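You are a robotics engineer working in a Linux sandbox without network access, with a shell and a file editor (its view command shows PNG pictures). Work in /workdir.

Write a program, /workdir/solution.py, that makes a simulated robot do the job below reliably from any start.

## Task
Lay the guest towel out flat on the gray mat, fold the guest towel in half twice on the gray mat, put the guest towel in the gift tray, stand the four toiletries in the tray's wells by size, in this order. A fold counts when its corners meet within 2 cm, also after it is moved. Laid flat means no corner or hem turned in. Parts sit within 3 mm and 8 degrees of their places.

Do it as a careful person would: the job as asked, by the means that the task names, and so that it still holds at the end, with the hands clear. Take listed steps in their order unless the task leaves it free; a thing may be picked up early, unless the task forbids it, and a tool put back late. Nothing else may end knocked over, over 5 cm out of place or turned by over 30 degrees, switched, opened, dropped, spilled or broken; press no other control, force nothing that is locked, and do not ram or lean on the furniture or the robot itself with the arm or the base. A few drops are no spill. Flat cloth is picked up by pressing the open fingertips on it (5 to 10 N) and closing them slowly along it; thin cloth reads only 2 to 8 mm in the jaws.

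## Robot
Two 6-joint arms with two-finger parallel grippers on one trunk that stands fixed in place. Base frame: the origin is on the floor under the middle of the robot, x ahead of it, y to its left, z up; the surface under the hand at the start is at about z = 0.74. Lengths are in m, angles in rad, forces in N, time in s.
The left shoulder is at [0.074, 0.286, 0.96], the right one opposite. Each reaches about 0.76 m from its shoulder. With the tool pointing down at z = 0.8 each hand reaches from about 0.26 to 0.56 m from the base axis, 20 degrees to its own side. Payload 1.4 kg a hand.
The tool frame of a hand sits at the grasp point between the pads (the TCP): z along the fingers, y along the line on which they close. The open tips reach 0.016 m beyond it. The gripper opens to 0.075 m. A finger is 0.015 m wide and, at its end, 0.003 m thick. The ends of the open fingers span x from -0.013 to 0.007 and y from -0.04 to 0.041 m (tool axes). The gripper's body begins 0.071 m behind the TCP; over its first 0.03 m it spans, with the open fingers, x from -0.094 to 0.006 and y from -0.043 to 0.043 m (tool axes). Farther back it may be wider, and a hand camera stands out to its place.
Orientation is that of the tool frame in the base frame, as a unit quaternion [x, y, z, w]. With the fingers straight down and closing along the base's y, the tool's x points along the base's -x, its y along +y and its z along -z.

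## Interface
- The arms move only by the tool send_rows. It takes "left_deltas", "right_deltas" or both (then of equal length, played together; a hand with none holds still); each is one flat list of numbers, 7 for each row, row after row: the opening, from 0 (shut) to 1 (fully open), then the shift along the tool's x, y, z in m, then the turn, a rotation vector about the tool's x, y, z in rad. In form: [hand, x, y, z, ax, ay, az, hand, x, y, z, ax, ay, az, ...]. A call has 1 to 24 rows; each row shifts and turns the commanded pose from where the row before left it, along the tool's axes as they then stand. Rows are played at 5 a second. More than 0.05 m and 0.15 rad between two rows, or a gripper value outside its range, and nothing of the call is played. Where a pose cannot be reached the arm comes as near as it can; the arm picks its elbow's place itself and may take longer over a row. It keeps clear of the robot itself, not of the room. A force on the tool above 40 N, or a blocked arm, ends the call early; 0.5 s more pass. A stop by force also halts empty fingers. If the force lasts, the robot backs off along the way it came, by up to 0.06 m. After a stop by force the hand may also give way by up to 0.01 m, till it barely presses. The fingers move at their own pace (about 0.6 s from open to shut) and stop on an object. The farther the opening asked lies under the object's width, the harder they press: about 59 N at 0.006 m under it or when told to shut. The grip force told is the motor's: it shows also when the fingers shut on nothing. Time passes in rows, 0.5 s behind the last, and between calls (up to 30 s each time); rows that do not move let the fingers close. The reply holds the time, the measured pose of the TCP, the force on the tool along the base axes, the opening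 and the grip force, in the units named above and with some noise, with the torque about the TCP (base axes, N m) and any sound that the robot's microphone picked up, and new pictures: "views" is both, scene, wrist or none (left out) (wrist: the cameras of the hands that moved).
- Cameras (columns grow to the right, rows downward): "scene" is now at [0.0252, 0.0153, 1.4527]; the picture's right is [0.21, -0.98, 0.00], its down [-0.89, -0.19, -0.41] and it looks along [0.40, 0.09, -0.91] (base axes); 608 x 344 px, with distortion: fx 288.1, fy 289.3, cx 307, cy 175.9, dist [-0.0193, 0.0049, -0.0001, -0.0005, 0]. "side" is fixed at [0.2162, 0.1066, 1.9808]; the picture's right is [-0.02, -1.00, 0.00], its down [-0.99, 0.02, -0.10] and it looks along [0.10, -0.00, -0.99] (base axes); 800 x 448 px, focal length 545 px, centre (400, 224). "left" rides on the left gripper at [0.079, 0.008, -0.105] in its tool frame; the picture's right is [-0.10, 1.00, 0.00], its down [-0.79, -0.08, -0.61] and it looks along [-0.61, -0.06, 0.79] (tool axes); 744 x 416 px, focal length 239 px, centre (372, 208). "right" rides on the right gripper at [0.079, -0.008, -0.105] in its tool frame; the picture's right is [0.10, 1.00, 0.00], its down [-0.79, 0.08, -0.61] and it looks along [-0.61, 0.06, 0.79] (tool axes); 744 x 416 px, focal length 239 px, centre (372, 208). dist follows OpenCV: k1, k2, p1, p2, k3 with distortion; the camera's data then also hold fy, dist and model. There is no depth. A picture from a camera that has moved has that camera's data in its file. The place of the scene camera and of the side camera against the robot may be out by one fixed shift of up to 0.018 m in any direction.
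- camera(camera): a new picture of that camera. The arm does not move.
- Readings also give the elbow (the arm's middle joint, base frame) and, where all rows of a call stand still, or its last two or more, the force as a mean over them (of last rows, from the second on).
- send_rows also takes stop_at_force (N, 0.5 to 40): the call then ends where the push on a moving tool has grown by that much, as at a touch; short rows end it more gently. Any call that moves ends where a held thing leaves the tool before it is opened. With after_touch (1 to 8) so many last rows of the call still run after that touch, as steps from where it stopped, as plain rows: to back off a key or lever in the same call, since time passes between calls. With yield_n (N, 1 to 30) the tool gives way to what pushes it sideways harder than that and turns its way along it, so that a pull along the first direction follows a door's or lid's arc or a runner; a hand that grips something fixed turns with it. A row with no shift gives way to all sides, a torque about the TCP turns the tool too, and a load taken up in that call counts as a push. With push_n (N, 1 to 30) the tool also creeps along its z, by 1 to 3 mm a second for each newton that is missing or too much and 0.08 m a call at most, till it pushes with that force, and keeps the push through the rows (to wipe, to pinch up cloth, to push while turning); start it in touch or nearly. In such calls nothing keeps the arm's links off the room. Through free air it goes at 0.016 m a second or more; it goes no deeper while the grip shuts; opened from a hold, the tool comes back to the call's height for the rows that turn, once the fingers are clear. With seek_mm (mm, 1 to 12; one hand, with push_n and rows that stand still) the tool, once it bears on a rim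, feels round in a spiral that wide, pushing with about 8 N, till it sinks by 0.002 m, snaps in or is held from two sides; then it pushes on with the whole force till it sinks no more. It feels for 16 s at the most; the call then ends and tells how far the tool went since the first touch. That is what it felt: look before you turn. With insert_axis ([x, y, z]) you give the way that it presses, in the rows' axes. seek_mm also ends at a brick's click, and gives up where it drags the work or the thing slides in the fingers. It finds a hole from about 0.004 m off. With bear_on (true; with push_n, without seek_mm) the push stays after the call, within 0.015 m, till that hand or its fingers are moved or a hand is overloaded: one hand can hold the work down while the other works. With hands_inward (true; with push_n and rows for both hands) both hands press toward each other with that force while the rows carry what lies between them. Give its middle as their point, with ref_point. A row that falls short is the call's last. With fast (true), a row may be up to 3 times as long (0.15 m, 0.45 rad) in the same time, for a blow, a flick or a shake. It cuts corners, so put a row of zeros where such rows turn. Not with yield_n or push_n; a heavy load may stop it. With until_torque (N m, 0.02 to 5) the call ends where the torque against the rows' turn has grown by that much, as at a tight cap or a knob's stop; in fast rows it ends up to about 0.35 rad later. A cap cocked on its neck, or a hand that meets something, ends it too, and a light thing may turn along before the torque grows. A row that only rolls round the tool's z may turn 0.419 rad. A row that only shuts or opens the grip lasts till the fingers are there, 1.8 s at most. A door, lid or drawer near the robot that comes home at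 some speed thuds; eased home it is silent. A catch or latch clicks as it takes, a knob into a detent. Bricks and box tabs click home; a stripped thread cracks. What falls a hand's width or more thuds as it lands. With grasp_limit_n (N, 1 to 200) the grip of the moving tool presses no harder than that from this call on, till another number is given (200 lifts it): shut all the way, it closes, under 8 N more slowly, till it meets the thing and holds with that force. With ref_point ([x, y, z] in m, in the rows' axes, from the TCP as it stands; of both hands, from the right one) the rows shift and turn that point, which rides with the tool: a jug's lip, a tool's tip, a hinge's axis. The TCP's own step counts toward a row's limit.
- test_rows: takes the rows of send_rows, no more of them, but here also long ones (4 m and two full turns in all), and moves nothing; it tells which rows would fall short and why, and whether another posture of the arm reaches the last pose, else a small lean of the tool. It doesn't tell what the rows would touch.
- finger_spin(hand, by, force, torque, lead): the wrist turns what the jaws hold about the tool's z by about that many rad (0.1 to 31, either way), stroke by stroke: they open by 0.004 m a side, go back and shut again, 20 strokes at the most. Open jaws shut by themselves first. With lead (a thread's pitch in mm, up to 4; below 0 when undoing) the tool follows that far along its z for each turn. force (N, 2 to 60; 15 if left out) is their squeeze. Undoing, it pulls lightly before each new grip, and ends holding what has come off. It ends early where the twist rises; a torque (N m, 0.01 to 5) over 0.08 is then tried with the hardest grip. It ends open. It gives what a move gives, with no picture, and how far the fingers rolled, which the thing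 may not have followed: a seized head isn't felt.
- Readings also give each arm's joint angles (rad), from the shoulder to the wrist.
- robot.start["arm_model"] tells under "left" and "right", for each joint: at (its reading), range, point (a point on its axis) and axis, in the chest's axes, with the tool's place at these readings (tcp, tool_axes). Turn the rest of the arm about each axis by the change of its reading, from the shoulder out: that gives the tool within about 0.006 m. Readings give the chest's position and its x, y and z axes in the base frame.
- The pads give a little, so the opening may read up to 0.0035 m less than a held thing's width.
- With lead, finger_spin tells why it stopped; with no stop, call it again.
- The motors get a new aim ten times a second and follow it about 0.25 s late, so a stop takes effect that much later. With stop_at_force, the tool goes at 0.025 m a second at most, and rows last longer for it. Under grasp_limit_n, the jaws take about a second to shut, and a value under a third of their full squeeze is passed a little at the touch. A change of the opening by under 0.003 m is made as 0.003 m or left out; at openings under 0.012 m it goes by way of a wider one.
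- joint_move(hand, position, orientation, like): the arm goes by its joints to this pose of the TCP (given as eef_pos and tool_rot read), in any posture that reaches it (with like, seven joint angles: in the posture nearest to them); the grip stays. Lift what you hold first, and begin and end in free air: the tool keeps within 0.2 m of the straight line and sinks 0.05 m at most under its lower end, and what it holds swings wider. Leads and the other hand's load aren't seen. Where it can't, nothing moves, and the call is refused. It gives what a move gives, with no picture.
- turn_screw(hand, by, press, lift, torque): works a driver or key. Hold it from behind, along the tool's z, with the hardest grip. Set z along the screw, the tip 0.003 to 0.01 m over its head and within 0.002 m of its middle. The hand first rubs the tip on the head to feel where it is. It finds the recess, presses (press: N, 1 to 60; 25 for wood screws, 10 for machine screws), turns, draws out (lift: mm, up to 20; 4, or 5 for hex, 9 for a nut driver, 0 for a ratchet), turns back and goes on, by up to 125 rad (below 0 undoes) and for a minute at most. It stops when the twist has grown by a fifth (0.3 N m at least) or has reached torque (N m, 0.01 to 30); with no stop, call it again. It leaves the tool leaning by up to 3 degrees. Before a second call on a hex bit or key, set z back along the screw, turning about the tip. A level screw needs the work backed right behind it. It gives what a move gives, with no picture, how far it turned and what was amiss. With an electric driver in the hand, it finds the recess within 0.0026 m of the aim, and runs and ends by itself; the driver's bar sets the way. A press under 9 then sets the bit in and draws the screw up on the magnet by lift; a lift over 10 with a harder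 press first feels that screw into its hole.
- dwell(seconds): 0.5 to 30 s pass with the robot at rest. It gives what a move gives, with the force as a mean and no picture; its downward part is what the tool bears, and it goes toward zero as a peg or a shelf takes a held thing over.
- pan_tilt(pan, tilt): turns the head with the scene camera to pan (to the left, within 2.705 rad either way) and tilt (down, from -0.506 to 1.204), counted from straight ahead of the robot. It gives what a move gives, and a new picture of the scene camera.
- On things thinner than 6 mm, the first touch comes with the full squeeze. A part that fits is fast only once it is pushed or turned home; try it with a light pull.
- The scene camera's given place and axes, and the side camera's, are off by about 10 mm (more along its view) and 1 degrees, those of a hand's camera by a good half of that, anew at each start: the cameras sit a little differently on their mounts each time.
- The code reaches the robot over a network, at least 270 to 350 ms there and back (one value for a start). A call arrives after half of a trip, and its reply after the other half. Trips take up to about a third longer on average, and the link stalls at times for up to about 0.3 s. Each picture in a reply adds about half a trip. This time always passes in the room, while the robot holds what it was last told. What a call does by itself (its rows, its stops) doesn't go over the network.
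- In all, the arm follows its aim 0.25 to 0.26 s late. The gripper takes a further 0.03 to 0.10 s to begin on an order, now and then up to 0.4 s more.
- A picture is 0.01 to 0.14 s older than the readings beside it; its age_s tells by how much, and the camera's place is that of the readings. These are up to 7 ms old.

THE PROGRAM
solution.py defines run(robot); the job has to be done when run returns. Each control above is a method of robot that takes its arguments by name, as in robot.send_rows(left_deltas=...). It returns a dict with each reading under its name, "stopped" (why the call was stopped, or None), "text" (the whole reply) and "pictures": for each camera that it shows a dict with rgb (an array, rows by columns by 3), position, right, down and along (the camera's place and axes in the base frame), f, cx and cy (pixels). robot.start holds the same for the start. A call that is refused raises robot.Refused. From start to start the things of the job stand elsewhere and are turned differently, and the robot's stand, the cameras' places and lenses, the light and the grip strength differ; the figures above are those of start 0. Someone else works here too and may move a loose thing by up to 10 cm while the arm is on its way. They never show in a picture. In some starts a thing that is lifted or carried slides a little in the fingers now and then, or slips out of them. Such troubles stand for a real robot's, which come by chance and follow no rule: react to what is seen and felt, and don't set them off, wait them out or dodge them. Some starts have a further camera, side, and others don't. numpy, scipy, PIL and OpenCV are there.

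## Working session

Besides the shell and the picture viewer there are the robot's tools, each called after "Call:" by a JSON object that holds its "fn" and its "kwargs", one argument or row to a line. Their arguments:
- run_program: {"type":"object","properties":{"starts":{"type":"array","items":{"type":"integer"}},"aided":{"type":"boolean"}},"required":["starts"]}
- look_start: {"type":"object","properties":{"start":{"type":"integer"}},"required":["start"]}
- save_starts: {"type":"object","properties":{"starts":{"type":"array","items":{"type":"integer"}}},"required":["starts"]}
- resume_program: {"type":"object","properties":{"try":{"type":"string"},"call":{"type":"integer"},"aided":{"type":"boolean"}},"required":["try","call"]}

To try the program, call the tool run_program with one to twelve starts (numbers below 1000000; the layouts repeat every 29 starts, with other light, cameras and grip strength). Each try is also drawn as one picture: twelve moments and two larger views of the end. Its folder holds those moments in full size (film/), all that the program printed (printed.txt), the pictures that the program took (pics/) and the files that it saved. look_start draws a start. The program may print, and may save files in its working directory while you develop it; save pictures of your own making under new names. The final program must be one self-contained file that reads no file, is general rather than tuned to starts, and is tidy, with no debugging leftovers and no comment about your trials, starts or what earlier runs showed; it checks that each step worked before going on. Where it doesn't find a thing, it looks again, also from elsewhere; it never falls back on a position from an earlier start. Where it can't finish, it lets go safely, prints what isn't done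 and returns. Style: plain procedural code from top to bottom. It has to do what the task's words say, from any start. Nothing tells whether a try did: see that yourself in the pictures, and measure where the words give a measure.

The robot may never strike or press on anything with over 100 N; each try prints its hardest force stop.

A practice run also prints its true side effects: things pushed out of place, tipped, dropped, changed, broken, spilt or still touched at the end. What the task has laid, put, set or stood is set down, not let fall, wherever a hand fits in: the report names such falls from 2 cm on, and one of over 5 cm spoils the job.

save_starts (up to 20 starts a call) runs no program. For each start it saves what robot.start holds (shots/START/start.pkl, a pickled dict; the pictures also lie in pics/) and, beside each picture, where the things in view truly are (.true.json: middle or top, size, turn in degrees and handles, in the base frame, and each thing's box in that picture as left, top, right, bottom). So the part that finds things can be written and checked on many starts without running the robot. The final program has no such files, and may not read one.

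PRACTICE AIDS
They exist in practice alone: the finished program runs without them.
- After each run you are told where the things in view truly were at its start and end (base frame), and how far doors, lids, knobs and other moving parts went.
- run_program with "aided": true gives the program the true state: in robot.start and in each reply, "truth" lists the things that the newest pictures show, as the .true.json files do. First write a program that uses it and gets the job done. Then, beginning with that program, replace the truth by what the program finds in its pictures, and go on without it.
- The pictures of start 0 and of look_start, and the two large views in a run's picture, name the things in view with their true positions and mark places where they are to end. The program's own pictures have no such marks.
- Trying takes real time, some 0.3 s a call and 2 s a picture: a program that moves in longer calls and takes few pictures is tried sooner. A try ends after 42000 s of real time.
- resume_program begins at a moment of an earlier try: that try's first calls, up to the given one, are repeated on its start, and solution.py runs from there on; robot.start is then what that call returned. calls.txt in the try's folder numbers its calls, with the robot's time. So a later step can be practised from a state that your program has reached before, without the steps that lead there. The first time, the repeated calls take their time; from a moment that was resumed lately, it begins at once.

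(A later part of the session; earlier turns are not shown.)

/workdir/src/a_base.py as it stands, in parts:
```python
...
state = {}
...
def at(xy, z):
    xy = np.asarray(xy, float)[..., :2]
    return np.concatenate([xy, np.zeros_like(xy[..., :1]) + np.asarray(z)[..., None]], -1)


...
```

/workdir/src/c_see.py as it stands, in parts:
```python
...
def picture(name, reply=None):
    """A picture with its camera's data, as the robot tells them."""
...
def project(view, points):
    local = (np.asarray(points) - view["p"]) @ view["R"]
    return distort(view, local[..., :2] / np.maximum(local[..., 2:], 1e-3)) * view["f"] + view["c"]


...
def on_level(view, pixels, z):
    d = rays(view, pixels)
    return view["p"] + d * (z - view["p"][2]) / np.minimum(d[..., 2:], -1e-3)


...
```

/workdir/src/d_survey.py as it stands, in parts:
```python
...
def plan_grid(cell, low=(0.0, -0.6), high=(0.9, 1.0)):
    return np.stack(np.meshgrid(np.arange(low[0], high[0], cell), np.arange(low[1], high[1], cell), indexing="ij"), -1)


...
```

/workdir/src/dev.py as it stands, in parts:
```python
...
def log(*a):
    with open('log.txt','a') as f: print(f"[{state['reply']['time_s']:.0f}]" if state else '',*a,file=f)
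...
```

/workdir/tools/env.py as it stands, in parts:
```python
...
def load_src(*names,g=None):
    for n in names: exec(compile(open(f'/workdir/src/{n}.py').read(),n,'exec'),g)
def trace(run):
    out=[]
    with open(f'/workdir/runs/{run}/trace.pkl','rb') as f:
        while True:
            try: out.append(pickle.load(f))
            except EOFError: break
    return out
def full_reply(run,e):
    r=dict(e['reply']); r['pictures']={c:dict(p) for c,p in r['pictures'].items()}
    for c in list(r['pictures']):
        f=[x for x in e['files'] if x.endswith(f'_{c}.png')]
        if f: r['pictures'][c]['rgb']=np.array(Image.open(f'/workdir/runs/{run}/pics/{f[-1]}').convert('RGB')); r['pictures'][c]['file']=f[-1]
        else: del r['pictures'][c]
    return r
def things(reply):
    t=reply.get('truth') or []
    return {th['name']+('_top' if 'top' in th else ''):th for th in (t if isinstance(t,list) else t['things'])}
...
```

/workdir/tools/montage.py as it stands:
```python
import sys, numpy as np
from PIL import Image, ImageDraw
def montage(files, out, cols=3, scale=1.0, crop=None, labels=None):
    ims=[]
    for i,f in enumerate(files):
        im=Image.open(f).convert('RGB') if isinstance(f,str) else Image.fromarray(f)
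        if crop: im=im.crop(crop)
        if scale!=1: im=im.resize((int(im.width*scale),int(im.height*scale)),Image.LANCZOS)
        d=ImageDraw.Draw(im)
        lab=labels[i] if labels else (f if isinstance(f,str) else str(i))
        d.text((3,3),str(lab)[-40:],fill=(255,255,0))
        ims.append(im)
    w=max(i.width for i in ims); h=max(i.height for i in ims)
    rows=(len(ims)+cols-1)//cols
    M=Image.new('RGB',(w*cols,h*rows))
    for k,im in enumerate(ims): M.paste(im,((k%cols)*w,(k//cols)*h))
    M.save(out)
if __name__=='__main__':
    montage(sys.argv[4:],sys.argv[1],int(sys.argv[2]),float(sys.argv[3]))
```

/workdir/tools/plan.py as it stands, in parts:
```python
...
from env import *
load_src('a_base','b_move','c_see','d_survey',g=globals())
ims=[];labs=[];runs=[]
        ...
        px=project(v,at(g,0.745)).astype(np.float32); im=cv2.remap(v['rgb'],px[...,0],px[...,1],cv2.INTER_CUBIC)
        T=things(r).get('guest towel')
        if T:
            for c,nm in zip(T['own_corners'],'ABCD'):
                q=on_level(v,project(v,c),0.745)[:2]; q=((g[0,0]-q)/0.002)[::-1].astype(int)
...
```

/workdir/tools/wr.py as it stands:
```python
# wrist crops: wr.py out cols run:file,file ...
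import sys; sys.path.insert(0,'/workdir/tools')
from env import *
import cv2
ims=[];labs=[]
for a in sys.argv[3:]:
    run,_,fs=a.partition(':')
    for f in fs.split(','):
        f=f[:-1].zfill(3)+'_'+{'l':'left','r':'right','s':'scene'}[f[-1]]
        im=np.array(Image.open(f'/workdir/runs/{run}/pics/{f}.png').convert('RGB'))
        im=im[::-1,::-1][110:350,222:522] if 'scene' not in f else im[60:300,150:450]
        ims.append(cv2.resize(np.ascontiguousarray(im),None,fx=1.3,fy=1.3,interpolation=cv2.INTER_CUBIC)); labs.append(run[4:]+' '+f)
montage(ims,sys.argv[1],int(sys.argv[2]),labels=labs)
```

View /workdir/tmp/p.png

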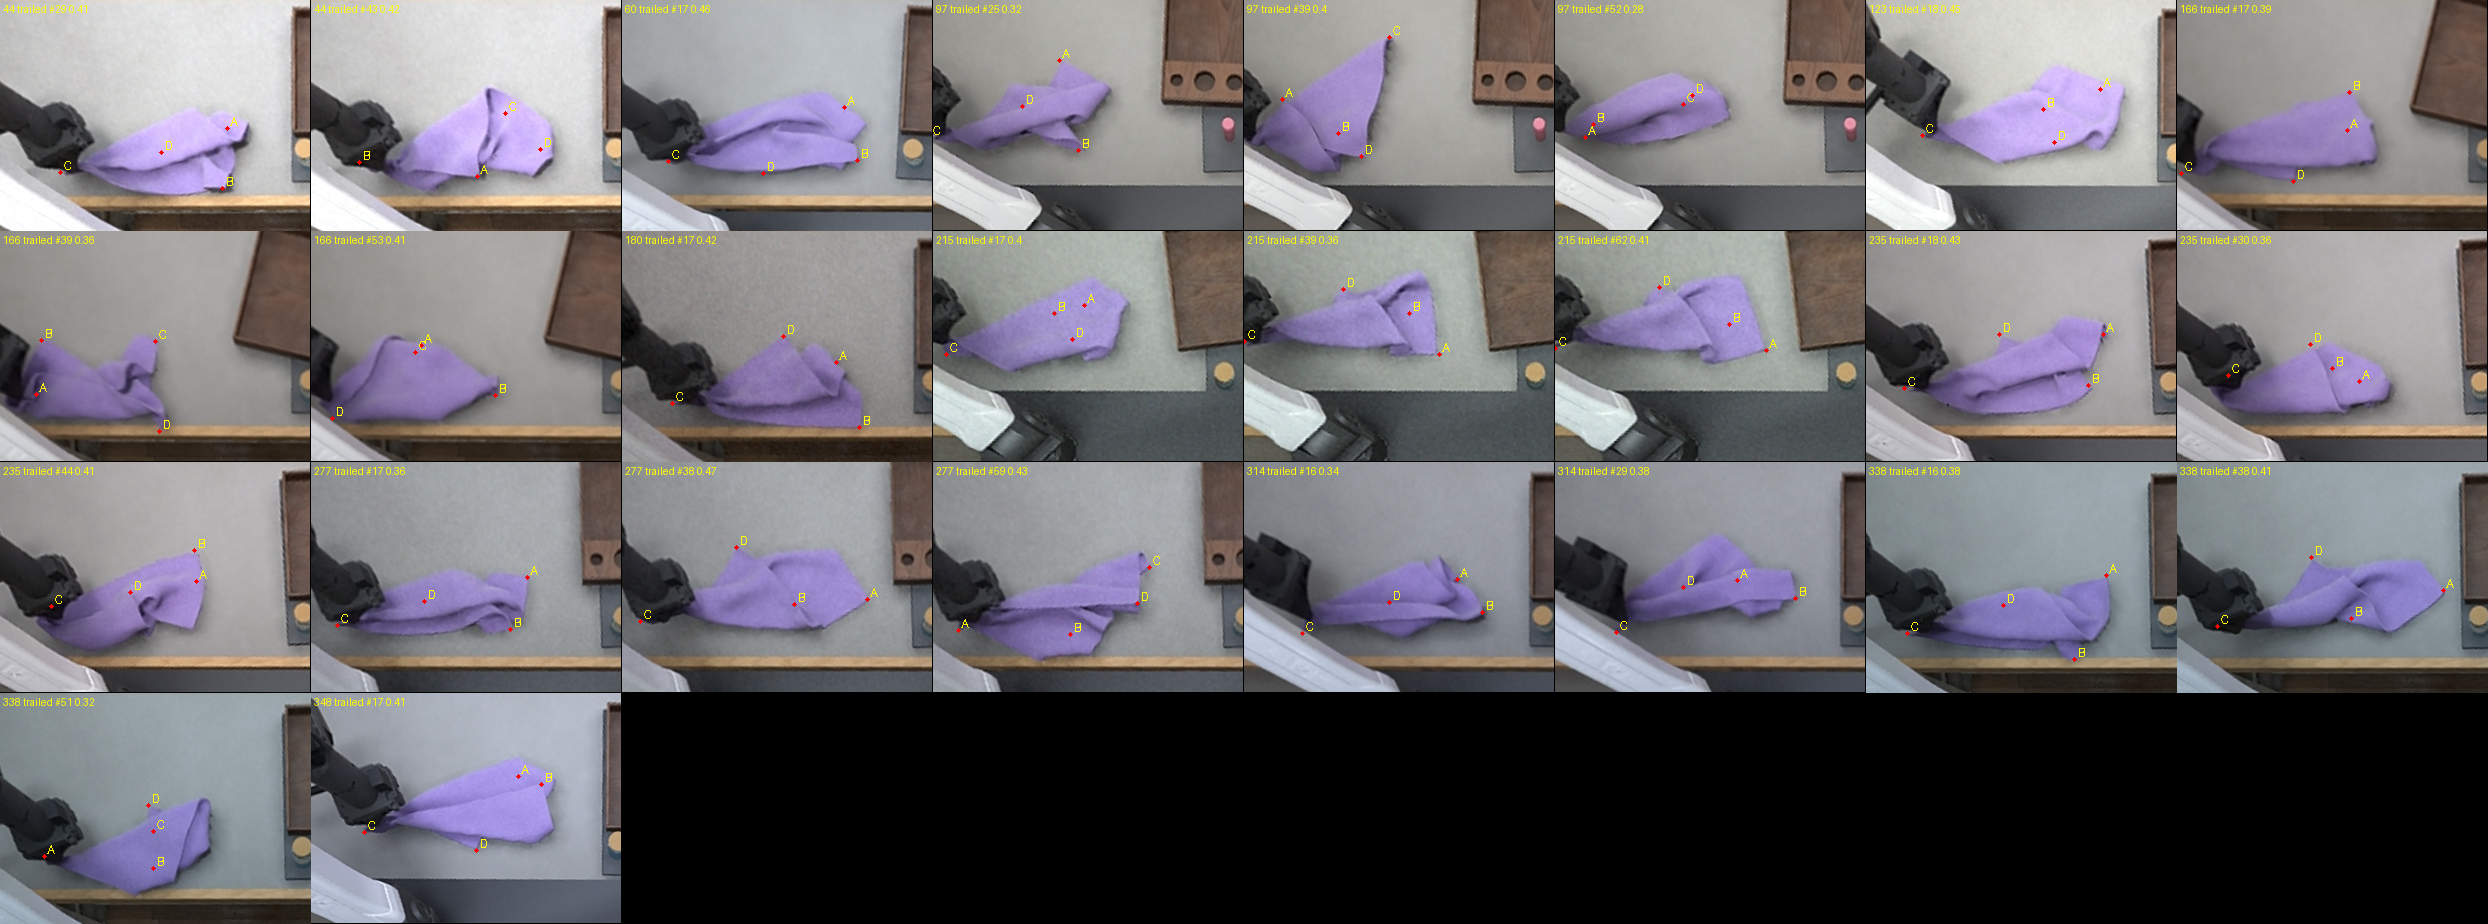

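```bash
cd /workdir && python3 tools/plan.py tmp/p2.png 6 'look0' 015_start60 015_start180 015_start44 015_start97 015_start123 015_start166 && ls runs/015_start60/pics | head -50 && cat tools/env.py
```

```text
000_left.json
000_left.png
000_right.json
000_right.png
000_scene.json
000_scene.png
000_side.json
000_side.png
001_scene.json
001_scene.png
002_left.json
002_left.png
002_right.json
002_right.png
003_left.json
003_left.png
003_right.json
003_right.png
004_left.json
004_left.png
004_right.json
004_right.png
006_left.json
006_left.png
006_right.json
006_right.png
009_scene.json
009_scene.png
010_scene.json
010_scene.png
011_left.json
011_left.png
015_left.json
015_left.png
018_left.json
018_left.png
019_scene.json
019_scene.png
021_scene.json
021_scene.png
022_right.json
022_right.png
027_right.json
027_right.png
030_right.json
030_right.png
033_scene.json
033_scene.png
034_left.json
034_left.png
import sys,os,glob,pickle,json,numpy as np
sys.path.insert(0,'/workdir/tools')
from PIL import Image
from montage import montage
import viz
def load_src(*names,g=None):
    for n in names: exec(compile(open(f'/workdir/src/{n}.py').read(),n,'exec'),g)
def trace(run):
    out=[]
    with open(f'/workdir/runs/{run}/trace.pkl','rb') as f:
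        while True:
            try: out.append(pickle.load(f))
            except EOFError: break
    return out
def full_reply(run,e):
    r=dict(e['reply']); r['pictures']={c:dict(p) for c,p in r['pictures'].items()}
    for c in list(r['pictures']):
        f=[x for x in e['files'] if x.endswith(f'_{c}.png')]
        if f: r['pictures'][c]['rgb']=np.array(Image.open(f'/workdir/runs/{run}/pics/{f[-1]}').convert('RGB')); r['pictures'][c]['file']=f[-1]
        else: del r['pictures'][c]
    return r
def things(reply):
    t=reply.get('truth') or []
    return {th['name']+('_top' if 'top' in th else ''):th for th in (t if isinstance(t,list) else t['things'])}
np.set_printoptions(precision=4,suppress=True,linewidth=200)
def draw_edges(g,view,rows,window=3,im=None):
    import cv2
    im=view['rgb'].copy() if im is None else im
    px,n,off,w,inv=g['find_edges'](view,rows,window)
    for p,o,ww,i in zip(px,off,w,inv):
        if i>0: cv2.circle(im,tuple(p.round().astype(int)),1,(0,255,0) if ww>0.3 and abs(o)<1.5 else (255,255,0) if ww>0.3 else (255,0,0),-1)
    return im
```

```bash
cd /workdir && python3 - <<'E'
import sys; sys.path.insert(0,'tools')
from env import *
load_src('a_base','b_move','c_see','d_survey',g=globals())
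ims=[]
for run,k in (('015_start60',2),('015_start60',3),('015_start60',5),('015_start60',8)):
    tr=trace(run); state.update(tr[-1]['st']); m=state['mat']
    r=full_reply(run,tr[k]); 
    v=picture('left',r)
    T=things(tr[1]['reply']).get('guest towel') or things(r).get('guest towel')
    c=np.array(T['own_corners']); mid=np.array(T['centre'][:2])
    g=plan_grid(0.0007,mid-0.16,mid+0.16)[::-1,::-1]
    px=project(v,at(g,0.76)).astype(np.float32); im=cv2.remap(v['rgb'],px[...,0],px[...,1],cv2.INTER_CUBIC)
    for cc,nm in zip(c,'ABCD'):
        q=on_level(v,project(v,cc),0.76)[:2]; q=((g[0,0]-q)/0.0007)[::-1].astype(int)
        cv2.circle(im,tuple(map(int,q)),3,(255,0,0),-1); cv2.putText(im,nm,(int(q[0])+3,int(q[1])-3),0,0.6,(255,255,0))
    ims.append(im)
print(c-at(mid,0.7413),T)
montage(ims,'tmp/p.png',4)
E
```

```text
Traceback (most recent call last):
  File "<stdin>", line 8, in <module>
  File "c_see", line 14, in picture
KeyError: 'left'
```

View /workdir/tmp/p.png

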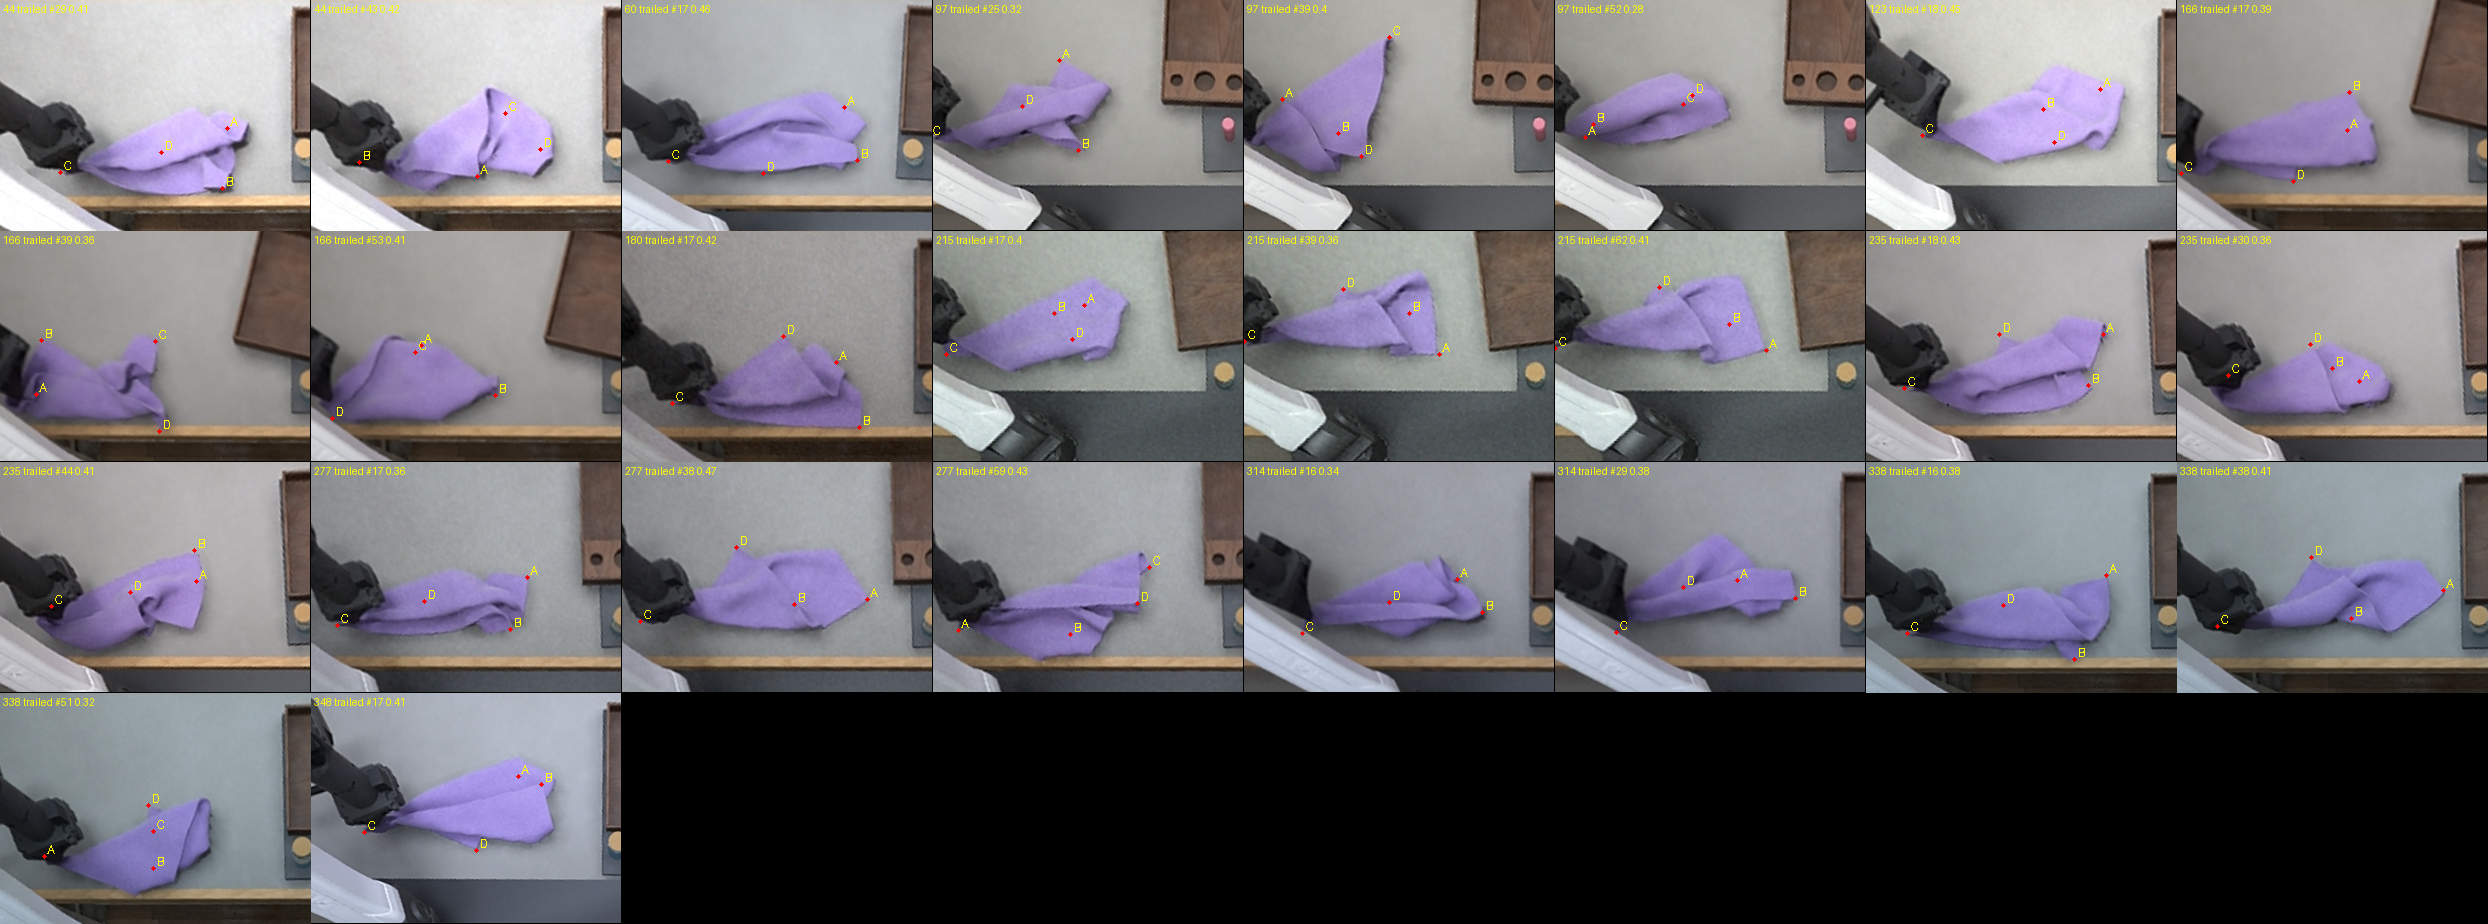

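```bash
cd /workdir && rm tmp/p.png; python3 - <<'E'
import sys; sys.path.insert(0,'tools')
from env import *
load_src('a_base','b_move','c_see','d_survey',g=globals())
ims=[]
run='015_start60'; tr=trace(run); state.update(tr[-1]['st'])
ks=[k for k,e in enumerate(tr[:12]) if any('left' in f for f in e['files'])]; print(ks)
T=[things(e['reply'])['guest towel'] for e in tr[:9] if 'guest towel' in things(e['reply'])][0]
for k in ks[1:6]:
    r=full_reply(run,tr[k]); 
    v=picture('left',r)
    c=np.array(T['own_corners']); mid=np.array(T['centre'][:2])
    g=plan_grid(0.0008,mid-0.15,mid+0.15)[::-1,::-1]
    px=project(v,at(g,0.76)).astype(np.float32); im=cv2.remap(v['rgb'],px[...,0],px[...,1],cv2.INTER_CUBIC)
    for cc,nm in zip(c,'ABCD'):
        q=on_level(v,project(v,cc),0.76)[:2]; q=((g[0,0]-q)/0.0008)[::-1].astype(int)
        cv2.circle(im,tuple(map(int,q)),3,(255,0,0),-1); cv2.putText(im,nm,(int(q[0])+3,int(q[1])-3),0,0.6,(255,255,0))
    ims.append(im)
print(c-at(mid,0.7413),T)
montage(ims,'tmp/p.png',5)
E
```

```text
[0, 2, 3, 4, 5, 9]
[[-0.04    0.106   0.0017]
 [-0.068  -0.051   0.0017]
 [-0.099  -0.103   0.0017]
 [ 0.014   0.094   0.0457]] {'name': 'guest towel', 'centre': [0.443, 0.432, 0.761], 'corners': [[0.344, 0.329, 0.743], [0.39, 0.298, 0.747], [0.555, 0.457, 0.75], [0.376, 0.537, 0.763]], 'top_z': 0.799, 'own_corners': [[0.403, 0.538, 0.743], [0.375, 0.381, 0.743], [0.344, 0.329, 0.743], [0.457, 0.526, 0.787]], 'lies_open': 0.31}
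```

View /workdir/tmp/p.png

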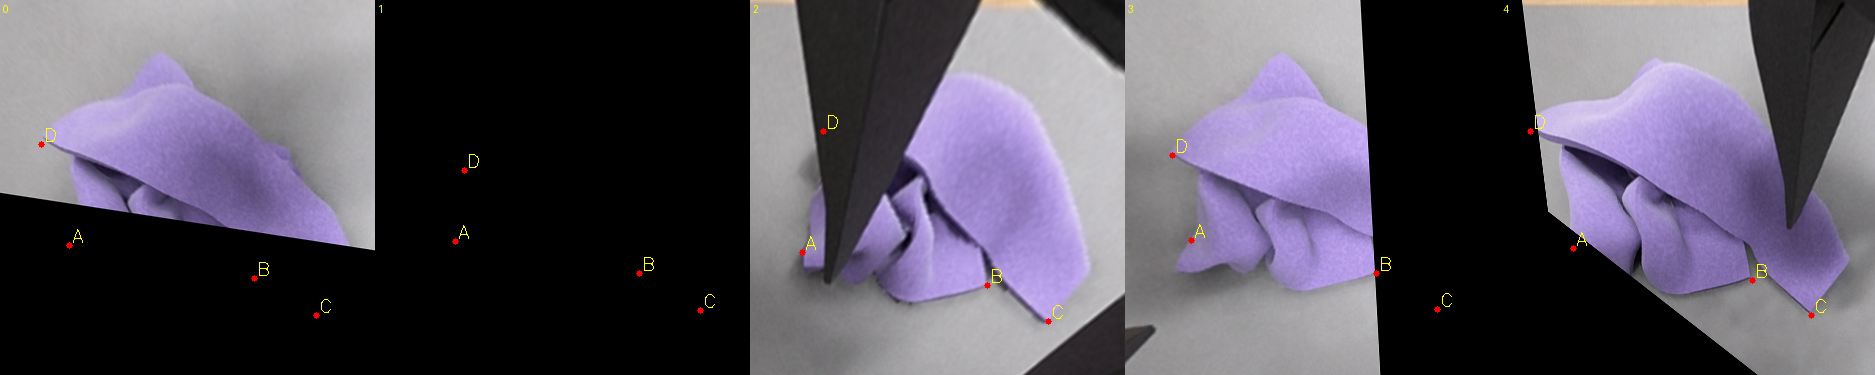

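```bash
cd /workdir && grep -h TOWEL runs/008_start0/log.txt | cut -c1-30 | tr '\n' ';'; echo; grep -h TOWEL runs/006_start312/log.txt | cut -c1-30| tr '\n' ';'; echo; grep -n "def hang" -A28 src/x3.py src/x2.py src/old/* | cut -c1-230 | head -70
```

```text
[14] look0 TOWEL [[0.353, 0.48;[31] hung TOWEL [[0.412, 0.456;[41] look1 TOWEL [[0.411, 0.44;[72] hung2 TOWEL [[0.401, 0.40;[77] laid TOWEL [[0.411, 0.41,;[83] look2 TOWEL [[0.425, 0.40;[106] hung2 TOWEL [[0.394, 0.4;[110] laid TOWEL [[0.449, 0.46;[117] look3 TOWEL [[0.449, 0.4;[139] hung2 TOWEL [[0.393, 0.4;[144] laid TOWEL [[0.45, 0.438;[150] look4 TOWEL [[0.451, 0.4;[189] look5 TOWEL [[0.456, 0.4;[211] over TOWEL [[0.449, 0.45;[216] folded TOWEL [[0.455, 0.;[223] fold1 TOWEL [[0.455, 0.4;[243] over2 TOWEL [[0.515, 0.2;[248] folded2 TOWEL [[0.525, 0;[255] fold2 TOWEL [[0.526, 0.2;[271] carried TOWEL [[0.491, 0;[275] set TOWEL [[0.526, 0.261;[281] moved TOWEL [[0.526, 0.2;
[0] start TOWEL [[0.403, 0.438;[19] start TOWEL [[0.403, 0.43;[39] hung TOWEL [[0.391, 0.451;[50] C moved TOWEL [[0.376, 0.;[72] hung2 TOWEL [[0.384, 0.44;[78] laid TOWEL [[0.48, 0.447,;[84] released TOWEL [[0.487, 0;
src/x2.py:17:def hang(tip,centre,place,H,twist):
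src/x2.py-18-    job=tip_job('left',tip)
src/x2.py-19-    if not pinch({'left':job}): log('MISS'); return let_go(['left'])
src/x2.py-20-    goal=from_frame([0.05,-LONG/2+0.05],place); d=unit(goal-from_frame([0.19,LONG/2],place))
src/x2.py-21-    yaw=unwound('left',job['at'],job['held_yaw']); y2=wrap(yaw+heading(d)-heading(tip['out'])+twist+0.5)-0.5; y2=np.clip(y2,-2.1,1.0)
src/x2.py-22-    log('hang',H,yaw,y2)
src/x2.py-23-    a=aimed_tip('left'); top=goal-d*(H+0.03)*0.95
src/x2.py-24-    if H<0.4: path=[air_step('left',at(a[:2]*0.6+top*0.4,0.745+H*0.55),yaw),air_step('left',at(top,0.745+H),(yaw+y2)/2),step(rows=2)]
src/x2.py-25-    else:
src/x2.py-26-        path=[air_step('left',at(centre,0.745+H*0.4),yaw),air_step('left',at(centre,0.745+H),yaw)]
src/x2.py-27-        path+=[air_step('left',at(centre+(top-centre)*t,0.745+H),yaw+(y2-yaw)*t) for t in(0.33,0.66,1)]+[step(rows=3)]
src/x2.py-28-    move({'left':path},speed=0.045,views='scene'); tw('hung')
src/x2.py-29-    move({'left':[air_step('left',at(top+(goal-top)*t,0.755+H*z),y2) for t,z in((0.2,0.8),(0.5,0.45),(0.8,0.15),(1,0))]},speed=0.04)
src/x2.py-30-    let_go(['left'],0.035)
src/x2.py-31-def spread(jobs,place,span=0.335):
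src/x2.py-32-    if not pinch(jobs): log('MISS'); return let_go(HANDS)
src/x2.py-33-    u,w=ray(place[2]),left_of(ray(place[2])); yaws={}; y0={}
src/x2.py-34-    for h,j in jobs.items():
src/x2.py-35-        b=bearing(h,from_frame([0,SIDE[h]*0.17],place)); y0[h]=unwound(h,j['at'],j['held_yaw'])
src/x2.py-36-        yaws[h]=b+np.clip(y0[h]+wrap(heading(-u+w*SIDE[h])-heading(j['out']))-b,-1.6,1.6)
src/x2.py-37-    log('spread',y0,yaws)
src/x2.py-38-    def both(x,z,wd=span,rows=1): return {h:air_step(h,at(from_frame([x,SIDE[h]*wd/2],place),z),yaws[h],rows=rows) for h in HANDS}
src/x2.py-39-    mid={h:air_step(h,at(aimed_tip(h)[:2]*0.6+0.4*from_frame([0.1,SIDE[h]*span/2],place),0.9),(y0[h]+yaws[h])/2) for h in HANDS}
src/x2.py-40-    ok=play([mid,both(0.12,1.03,span-0.02),both(0.17,1.04),both(0.17,1.04,rows=2)],speed=0.04,views='scene'); tw('hung2')
src/x2.py-41-    log('held',{h:grip_width(h) for h in jobs},length(fingertip('left')-fingertip('right')))
src/x2.py-42-    play([both(SHORT+0.05,1.02),both(SHORT+0.05,1.015,rows=2),both(SHORT+0.01,0.96),both(0.125,0.81),both(0.06,0.765),both(0.03,0.757)],speed=0.035); tw('laid')
src/x2.py-43-    let_go(HANDS)
src/x2.py-44-def order(c,place):
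src/x2.py-45-    L=in_frame(c,place)
```

```bash
cd /workdir && rm -f tmp/p.png; sed -i 's/t=re.match(r.\\\[\\d+\\\] (\\w+) TOWEL.,l)/t=re.match(r"\\[\\d+\\] ([\\w ]+?) TOWEL",l)/' tools/plan.py && grep -n "re.match" tools/plan.py && python3 tools/plan.py tmp/p.png 6 'look1|C moved' 006 008 && python3 -c "
from PIL import Image
im=Image.open('tmp/p.png'); print(im.size); im.resize((im.width*3//4,im.height*3//4)).save('tmp/p.png')"
```

```text
11:        t=re.match(r"\[\d+\] ([\w ]+?) TOWEL",l)
(1866, 693)
```

View /workdir/tmp/p.png

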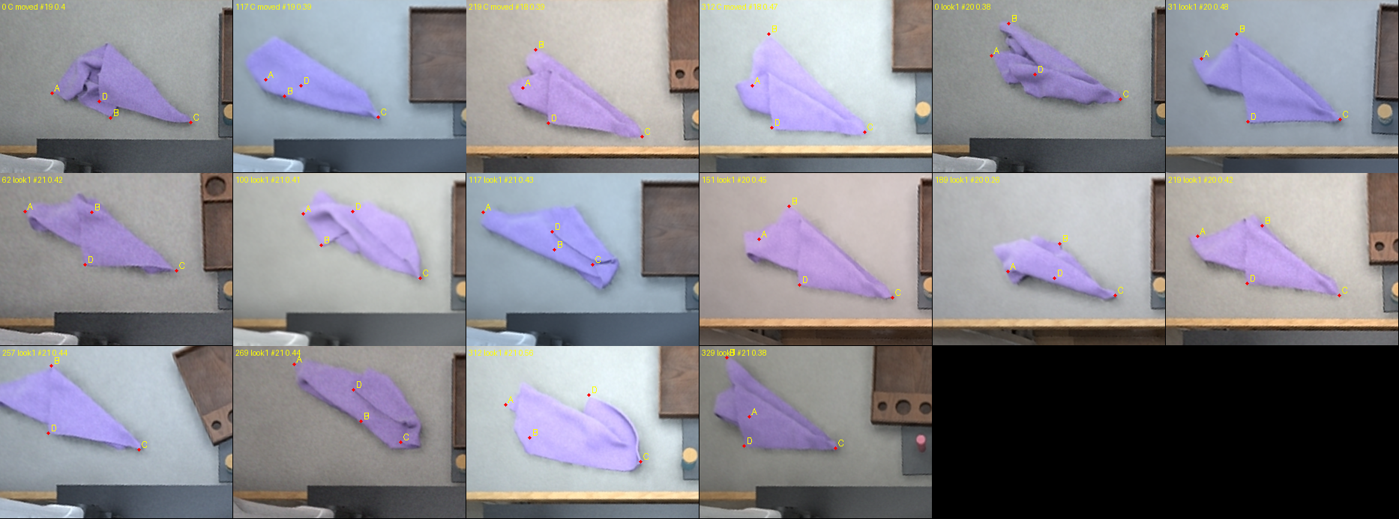

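```bash
cd /workdir && python3 - <<'E'
import re,ast,numpy as np
np.set_printoptions(precision=0,suppress=True,linewidth=200)
for run in ['008_start0','011_start0','013_start0','014_start0','015_start60','015_start180']:
    print(run)
    for l in open(f'runs/{run}/log.txt'):
        m=re.match(r'\[(\d+)\] (.*?) TOWEL (\[\[.*?\]\]) open (\S+) top (\S+)',l)
        if m and (run[:3] not in('008','015') or int(m[1])>(185 if run[:3]=='008' else 70)):
            c=np.array(ast.literal_eval(m[3]))*1000; c[:,2]-=741
            print(f'  {m[1]:>4} {m[2]:10}','A',c[0],'B-A',c[1]-c[0],'C-D',c[2]-c[3],'D-A',c[3]-c[0],'top',round(float(m[5])*1000-741),m[4])
E
```

```text
008_start0
   189 look5      A [456. 448.   9.] B-A [-247.  -11.   -1.] C-D [-251.  -32.    0.] D-A [  48. -352.   -7.] top 10 0.96
   211 over       A [449. 456.   5.] B-A [-59. -23.  55.] C-D [-67.  13.  63.] D-A [  41. -373.   -3.] top 74 0.52
   216 folded     A [455. 453.   6.] B-A [-20. -23.  16.] C-D [-23.  19.  20.] D-A [  43. -369.   -4.] top 36 0.48
   223 fold1      A [455. 454.   5.] B-A [-8. -7.  8.] C-D [26. 33.  4.] D-A [  40. -372.   -3.] top 26 0.5
   243 over2      A [515. 277.   2.] B-A [-33. -72. 101.] C-D [26. 33.  0.] D-A [ -20. -191.    0.] top 111 0.36
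   248 folded2    A [525. 248.   2.] B-A [ -34. -108.   46.] C-D [26. 32.  0.] D-A [ -30. -162.    0.] top 57 0.33
   255 fold2      A [526. 247.   2.] B-A [ -38. -155.   18.] C-D [26. 32.  1.] D-A [ -31. -161.    0.] top 50 0.33
   271 carried    A [491. 293.  74.] B-A [-47. -14.  83.] C-D [23. 34.  0.] D-A [   3. -187.  -72.] top 215 0.32
   275 set        A [526. 261.   2.] B-A [-80. -95.   7.] C-D [23. 33.  2.] D-A [ -32. -157.    0.] top 33 0.33
   281 moved      A [526. 264.   2.] B-A [-80. -96.  11.] C-D [23. 33.  0.] D-A [ -32. -161.    0.] top 42 0.34
011_start0
   223 start      A [455. 454.   5.] B-A [-8. -7.  8.] C-D [26. 33.  4.] D-A [  40. -372.   -3.] top 26 0.5
   243 lifted     A [459. 419.  32.] B-A [-3. -8. 11.] C-D [26. 33.  4.] D-A [  36. -336.  -30.] top 55 0.47
   247 over2      A [483. 196.  98.] B-A [-6.  0.  7.] C-D [26. 33.  3.] D-A [  12. -113.  -96.] top 116 0.28
   252 folded2    A [487. 127.  33.] B-A [-5.  1.  5.] C-D [22. 34.  5.] D-A [ 17. -54. -31.] top 51 0.27
   258 fold2      A [493. 119.  16.] B-A [-10. -24.   2.] C-D [23. 34.  2.] D-A [ 10. -41. -14.] top 40 0.29
013_start0
   223 start      A [455. 454.   5.] B-A [-8. -7.  8.] C-D [26. 33.  4.] D-A [  40. -372.   -3.] top 26 0.5
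   237 up         A [455. 454.   5.] B-A [-8. -7.  8.] C-D [27. 52. 21.] D-A [  43. -371.   -3.] top 38 0.5
   240 there      A [455. 454.   5.] B-A [-8. -7.  8.] C-D [-8. 30.  8.] D-A [  44. -373.   -3.] top 30 0.5
   243 adjusted   A [455. 454.   5.] B-A [-8. -7.  8.] C-D [-8. 10. 14.] D-A [  44. -372.   -3.] top 32 0.5
   258 over2      A [486. 179.  87.] B-A [ -4. -11.  11.] C-D [-8. 11. 14.] D-A [ 13. -97. -85.] top 105 0.29
   262 folded2    A [486. 116.  33.] B-A [-2. -6. -2.] C-D [-4.  6. 12.] D-A [ 11. -37. -31.] top 46 0.27
   265 fold2      A [490. 111.  20.] B-A [ -6. -16.   5.] C-D [-4.  6. 10.] D-A [  7. -34. -18.] top 47 0.27
   268 fold2b     A [490. 111.  20.] B-A [ -6. -16.   5.] C-D [-4.  6. 10.] D-A [  7. -34. -18.] top 47 0.27
   283 lifted     A [529. 178.  71.] B-A [-32.  60. 133.] C-D [-40.   2.  81.] D-A [-22.  12.  69.] top 244 0.13
014_start0
   223 start      A [455. 454.   5.] B-A [-8. -7.  8.] C-D [26. 33.  4.] D-A [  40. -372.   -3.] top 26 0.5
   237 up         A [454. 454.   6.] B-A [-8. -7.  7.] C-D [24. 48. 22.] D-A [  49. -369.   -4.] top 38 0.5
   240 there      A [455. 447.   6.] B-A [-8. -8.  7.] C-D [-2. 17.  9.] D-A [  48. -360.   -4.] top 30 0.5
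   242 adjusted   A [455. 447.   6.] B-A [-8. -8.  7.] C-D [ 1.  3. 11.] D-A [  50. -367.   -4.] top 24 0.51
   255 half       A [466. 398.   6.] B-A [ -6. -19.   7.] C-D [ 1.  3. 11.] D-A [  46. -264.   -4.] top 106 0.37
   257 lifted     A [484. 283.  21.] B-A [-12.  -6.  26.] C-D [14. -7. 16.] D-A [ 12. -28.   1.] top 220 0.1
   260 hung       A [429. 395.  13.] B-A [-12.  -7.  29.] C-D [15. -6. 15.] D-A [ 10. -27.   1.] top 213 0.09
   262 touched    A [428. 377.   7.] B-A [ -8. -19.  12.] C-D [ 21. -38.   2.] D-A [ 8. -9. -5.] top 136 0.17
   265 laid       A [431. 342.   7.] B-A [ -5. -25.  15.] C-D [ 25. -37.   3.] D-A [ 7. -4. -5.] top 52 0.26
   267 fold2      A [431. 342.   7.] B-A [ -5. -25.  15.] C-D [ 25. -37.   3.] D-A [ 7. -4. -5.] top 48 0.29
   270 fold2b     A [431. 342.   7.] B-A [ -5. -25.  15.] C-D [ 25. -37.   3.] D-A [ 7. -4. -5.] top 48 0.29
   288 lifted     A [429. 338.  43.] B-A [-1. -2. 32.] C-D [17. -9.  4.] D-A [  1. -12. -14.] top 236 0.1
   292 hung       A [ 552. -114.   34.] B-A [ 2.  4. 31.] C-D [ -9. -14.   0.] D-A [-11.  20. -22.] top 221 0.1
   295 touched    A [ 552. -108.   41.] B-A [-24.   3.  14.] C-D [-12. -16.  -6.] D-A [ 11.  18. -19.] top 133 0.22
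   297 laid       A [506. -99.  38.] B-A [-25.   2.   2.] C-D [ -5. -20.  -8.] D-A [12. 21.  0.] top 68 0.25
   300 in         A [ 506. -100.   37.] B-A [-25.   3.   3.] C-D [ -5. -20.  -8.] D-A [12. 22.  1.] top 68 0.26
   302 end        A [ 506. -100.   37.] B-A [-25.   3.   3.] C-D [ -5. -20.  -8.] D-A [12. 22.  1.] top 68 0.26
015_start60
    74 look1      A [504. 115.   2.] B-A [-253.   19.    0.] C-D [-251.    4.   -2.] D-A [  2. 377.   3.] top 10 1.0
   109 lifted     A [377. 126.  29.] B-A [-11.  -1.   3.] C-D [ -7.   3. -17.] D-A [ 52. 365.  23.] top 155 0.14
   112 hung3      A [449. 137.  27.] B-A [-5. -3.  4.] C-D [ -7.   3. -18.] D-A [ 40. 367.  18.] top 152 0.14
   116 laid3      A [411. 125.   7.] B-A [-5. -2. -5.] C-D [13.  0. -6.] D-A [-12. 376.   3.] top 21 0.49
   122 fold1      A [416. 128.   7.] B-A [-6. -2. -5.] C-D [12.  0. -7.] D-A [-11. 370.   4.] top 19 0.51
   138 lifted     A [446. 310.  39.] B-A [-65. -59. -37.] C-D [-53.  44. -23.] D-A [-41.  29. -13.] top 214 0.14
   141 hung3      A [441. 455.  35.] B-A [-97. -95. -33.] C-D [-64.  -8. -21.] D-A [-39.  28. -11.] top 211 0.13
   146 laid3      A [429. 386.   2.] B-A [-74. -73.   0.] C-D [-108.   41.  -11.] D-A [-28.  20.  12.] top 43 0.3
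   152 fold2      A [430. 387.   2.] B-A [-75. -73.   0.] C-D [-109.   40.   -6.] D-A [-28.  20.   7.] top 44 0.31
   170 lifted4    A [387. 375.  64.] B-A [ -88. -113.  -62.] C-D [-79.  16. -54.] D-A [-34.  23.  -8.] top 239 0.14
   177 hung4      A [587. -81.  42.] B-A [-107.  189.  -38.] C-D [ 37. 179. -36.] D-A [-6. 14. -4.] top 215 0.19
   181 laid4      A [524. -86.  17.] B-A [-42. 194. -14.] C-D [ 74. 150. -24.] D-A [10. 17.  9.] top 71 0.33
   188 moved      A [524. -86.  17.] B-A [-42. 193. -14.] C-D [ 76. 150. -24.] D-A [10. 17.  9.] top 71 0.34
015_start180
    75 look1      A [550. 120.   2.] B-A [-258.   -5.    0.] C-D [-247.  -16.   -1.] D-A [-30. 375.   4.] top 7 1.0
   104 lifted     A [415. 109.  40.] B-A [ -8.   8. -13.] C-D [-20.   7.  -1.] D-A [  4. 374.  -9.] top 157 0.12
   107 hung3      A [487. 107.  30.] B-A [-11.   8. -11.] C-D [-20.   6.  -1.] D-A [ 14. 374.  -2.] top 155 0.11
   111 laid3      A [434. 104.   8.] B-A [ 9.  9. -6.] C-D [ -8.   7. -10.] D-A [  5. 377.   4.] top 23 0.51
   117 fold1      A [440. 108.   8.] B-A [ 7.  9. -6.] C-D [ -8.   6. -10.] D-A [ -1. 373.   4.] top 33 0.51
   138 lifted     A [464. 254.  41.] B-A [-42.  30. -31.] C-D [ -8. -13. -17.] D-A [-21.  45.  -4.] top 214 0.1
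   141 hung3      A [456. 413.  31.] B-A [-42.  26. -25.] C-D [ -5. -14. -18.] D-A [-26.  46.  -1.] top 210 0.09
   145 laid3      A [453. 345.   2.] B-A [-45.  60.   0.] C-D [-7. 13. -9.] D-A [-31.  48.  15.] top 43 0.26
   151 fold2      A [453. 346.   2.] B-A [-45.  60.   0.] C-D [-7. 13. -8.] D-A [-31.  48.  14.] top 36 0.28
   167 lifted4    A [460. 361.  64.] B-A [-108.   23.  -62.] C-D [-54.  -2. -54.] D-A [-39.  44.  -8.] top 239 0.1
   173 hung4      A [ 581. -101.   55.] B-A [-57. 198. -50.] C-D [ 34. 186. -49.] D-A [30. 12. -4.] top 227 0.2
   177 laid4      A [552. -91.  17.] B-A [-61. 181.  21.] C-D [ 60. 151. -14.] D-A [30.  5.  2.] top 86 0.28
   184 moved      A [552. -92.  17.] B-A [-61. 182.  20.] C-D [ 60. 156. -15.] D-A [29.  4.  0.] top 81 0.29
```

```bash
cd /workdir && python3 tools/plan.py tmp/p.png 6 'fold1|fold2|fold.*|moved|laid3|lifted' 015_start60 015_start180; ls runs/014_start0/pics runs/011_start0/pics runs/013_start0/pics | grep -v json | tr '\n' ' '
```

```text
runs/011_start0/pics: 115_scene.png 116_left.png 120_left.png 121_left.png 122_left.png 124_left.png 124_scene.png 125_left.png 125_scene.png 129_left.png 131_left.png 133_scene.png  runs/013_start0/pics: 115_scene.png 116_left.png 119_left.png 120_left.png 121_left.png 123_left.png 125_left.png 126_left.png 127_left.png 129_left.png 131_left.png 132_left.png 133_left.png 133_scene.png 136_left.png 137_left.png 138_left.png 138_scene.png 139_left.png 142_left.png 143_left.png 144_left.png 145_left.png 145_scene.png  runs/014_start0/pics: 115_scene.png 116_left.png 119_left.png 120_left.png 121_left.png 123_left.png 124_left.png 125_left.png 126_left.png 128_left.png 130_left.png 131_left.png 131_scene.png 132_left.png 132_scene.png 133_left.png 133_scene.png 134_left.png 134_scene.png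 135_left.png 135_scene.png 136_left.png 137_left.png 137_scene.png 138_left.png 141_left.png 142_left.png 143_left.png 145_left.png 145_scene.png 146_left.png 146_scene.png 147_left.png 147_scene.png 148_left.png 148_scene.png 149_left.png 150_left.png 150_scene.png 
```

```bash
cd /workdir && for r in 015_start60 015_start180 015_start277; do echo $r; grep TOWEL runs/$r/log.txt | sed -E 's/TOWEL \[\[.*\]\] //' | grep -E 'hung |hung2|laid |look|lifted |fold1' | cut -c1-110; done; python3 tools/wr.py tmp/p.png 4 015_start60:$(ls runs/015_start60/pics | grep png | sed -n '22,40p' | grep -v side | head -12 | sed -E 's/^0*([0-9]+)_(.).*/\1\2/' | paste -sd,)
```

```text
015_start60
[14] look0 open 0.31 top 0.799 edges [0.159 0.061 0.231 0.071] diag [0.217 0.172]
[38] hung open 0.1 top 1.151 edges [0.209 0.343 0.235 0.223] diag [0.411 0.116]
[62] hung2 open 0.17 top 1.025 edges [0.2   0.346 0.239 0.372] diag [0.439 0.4  ]
[67] laid open 0.97 top 0.772 edges [0.231 0.342 0.244 0.377] diag [0.448 0.412]
[74] look1 open 1.0 top 0.751 edges [0.254 0.362 0.251 0.377] diag [0.455 0.44 ]
[109] lifted open 0.14 top 0.896 edges [0.011 0.373 0.019 0.369] diag [0.371 0.372]
[122] fold1 open 0.51 top 0.76 edges [0.008 0.372 0.014 0.37 ] diag [0.37  0.372]
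[138] lifted open 0.14 top 0.955 edges [0.095 0.135 0.073 0.052] diag [0.124 0.094]
015_start180
[13] look0 open 0.31 top 0.799 edges [0.158 0.061 0.231 0.071] diag [0.217 0.171]
[39] hung open 0.12 top 1.218 edges [0.147 0.318 0.23  0.189] diag [0.416 0.106]
[64] hung2 open 0.13 top 1.025 edges [0.253 0.361 0.233 0.362] diag [0.44 0.43]
[68] laid open 0.96 top 0.771 edges [0.251 0.357 0.233 0.376] diag [0.447 0.431]
[75] look1 open 1.0 top 0.748 edges [0.258 0.365 0.248 0.376] diag [0.453 0.443]
[104] lifted open 0.12 top 0.898 edges [0.017 0.373 0.021 0.374] diag [0.381 0.366]
[117] fold1 open 0.51 top 0.774 edges [0.013 0.37  0.014 0.373] diag [0.379 0.364]
[138] lifted open 0.1 top 0.955 edges [0.06  0.017 0.023 0.05 ] diag [0.048 0.037]
015_start277
[14] look0 open 0.31 top 0.799 edges [0.159 0.061 0.231 0.071] diag [0.217 0.172]
[45] hung open 0.11 top 1.142 edges [0.174 0.347 0.223 0.215] diag [0.413 0.147]
[68] hung2 open 0.28 top 1.017 edges [0.229 0.368 0.253 0.281] diag [0.358 0.171]
[72] laid open 0.35 top 0.785 edges [0.061 0.307 0.251 0.268] diag [0.353 0.212]
[80] look1 open 0.37 top 0.785 edges [0.071 0.306 0.253 0.277] diag [0.373 0.217]
[103] hung open 0.11 top 1.168 edges [0.103 0.285 0.158 0.246] diag [0.384 0.157]
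[125] hung2 open 0.24 top 1.037 edges [0.246 0.35  0.218 0.278] diag [0.397 0.158]
[130] laid open 0.38 top 0.784 edges [0.123 0.276 0.23  0.275] diag [0.394 0.172]
[137] look2 open 0.43 top 0.778 edges [0.129 0.282 0.248 0.286] diag [0.407 0.177]
[159] hung open 0.13 top 1.146 edges [0.219 0.182 0.167 0.321] diag [0.386 0.136]
[182] hung2 open 0.15 top 1.024 edges [0.228 0.309 0.248 0.361] diag [0.427 0.39 ]
[187] laid open 0.87 top 0.773 edges [0.219 0.374 0.238 0.36 ] diag [0.438 0.426]
[194] look3 open 0.97 top 0.761 edges [0.25  0.373 0.256 0.347] diag [0.449 0.431]
```

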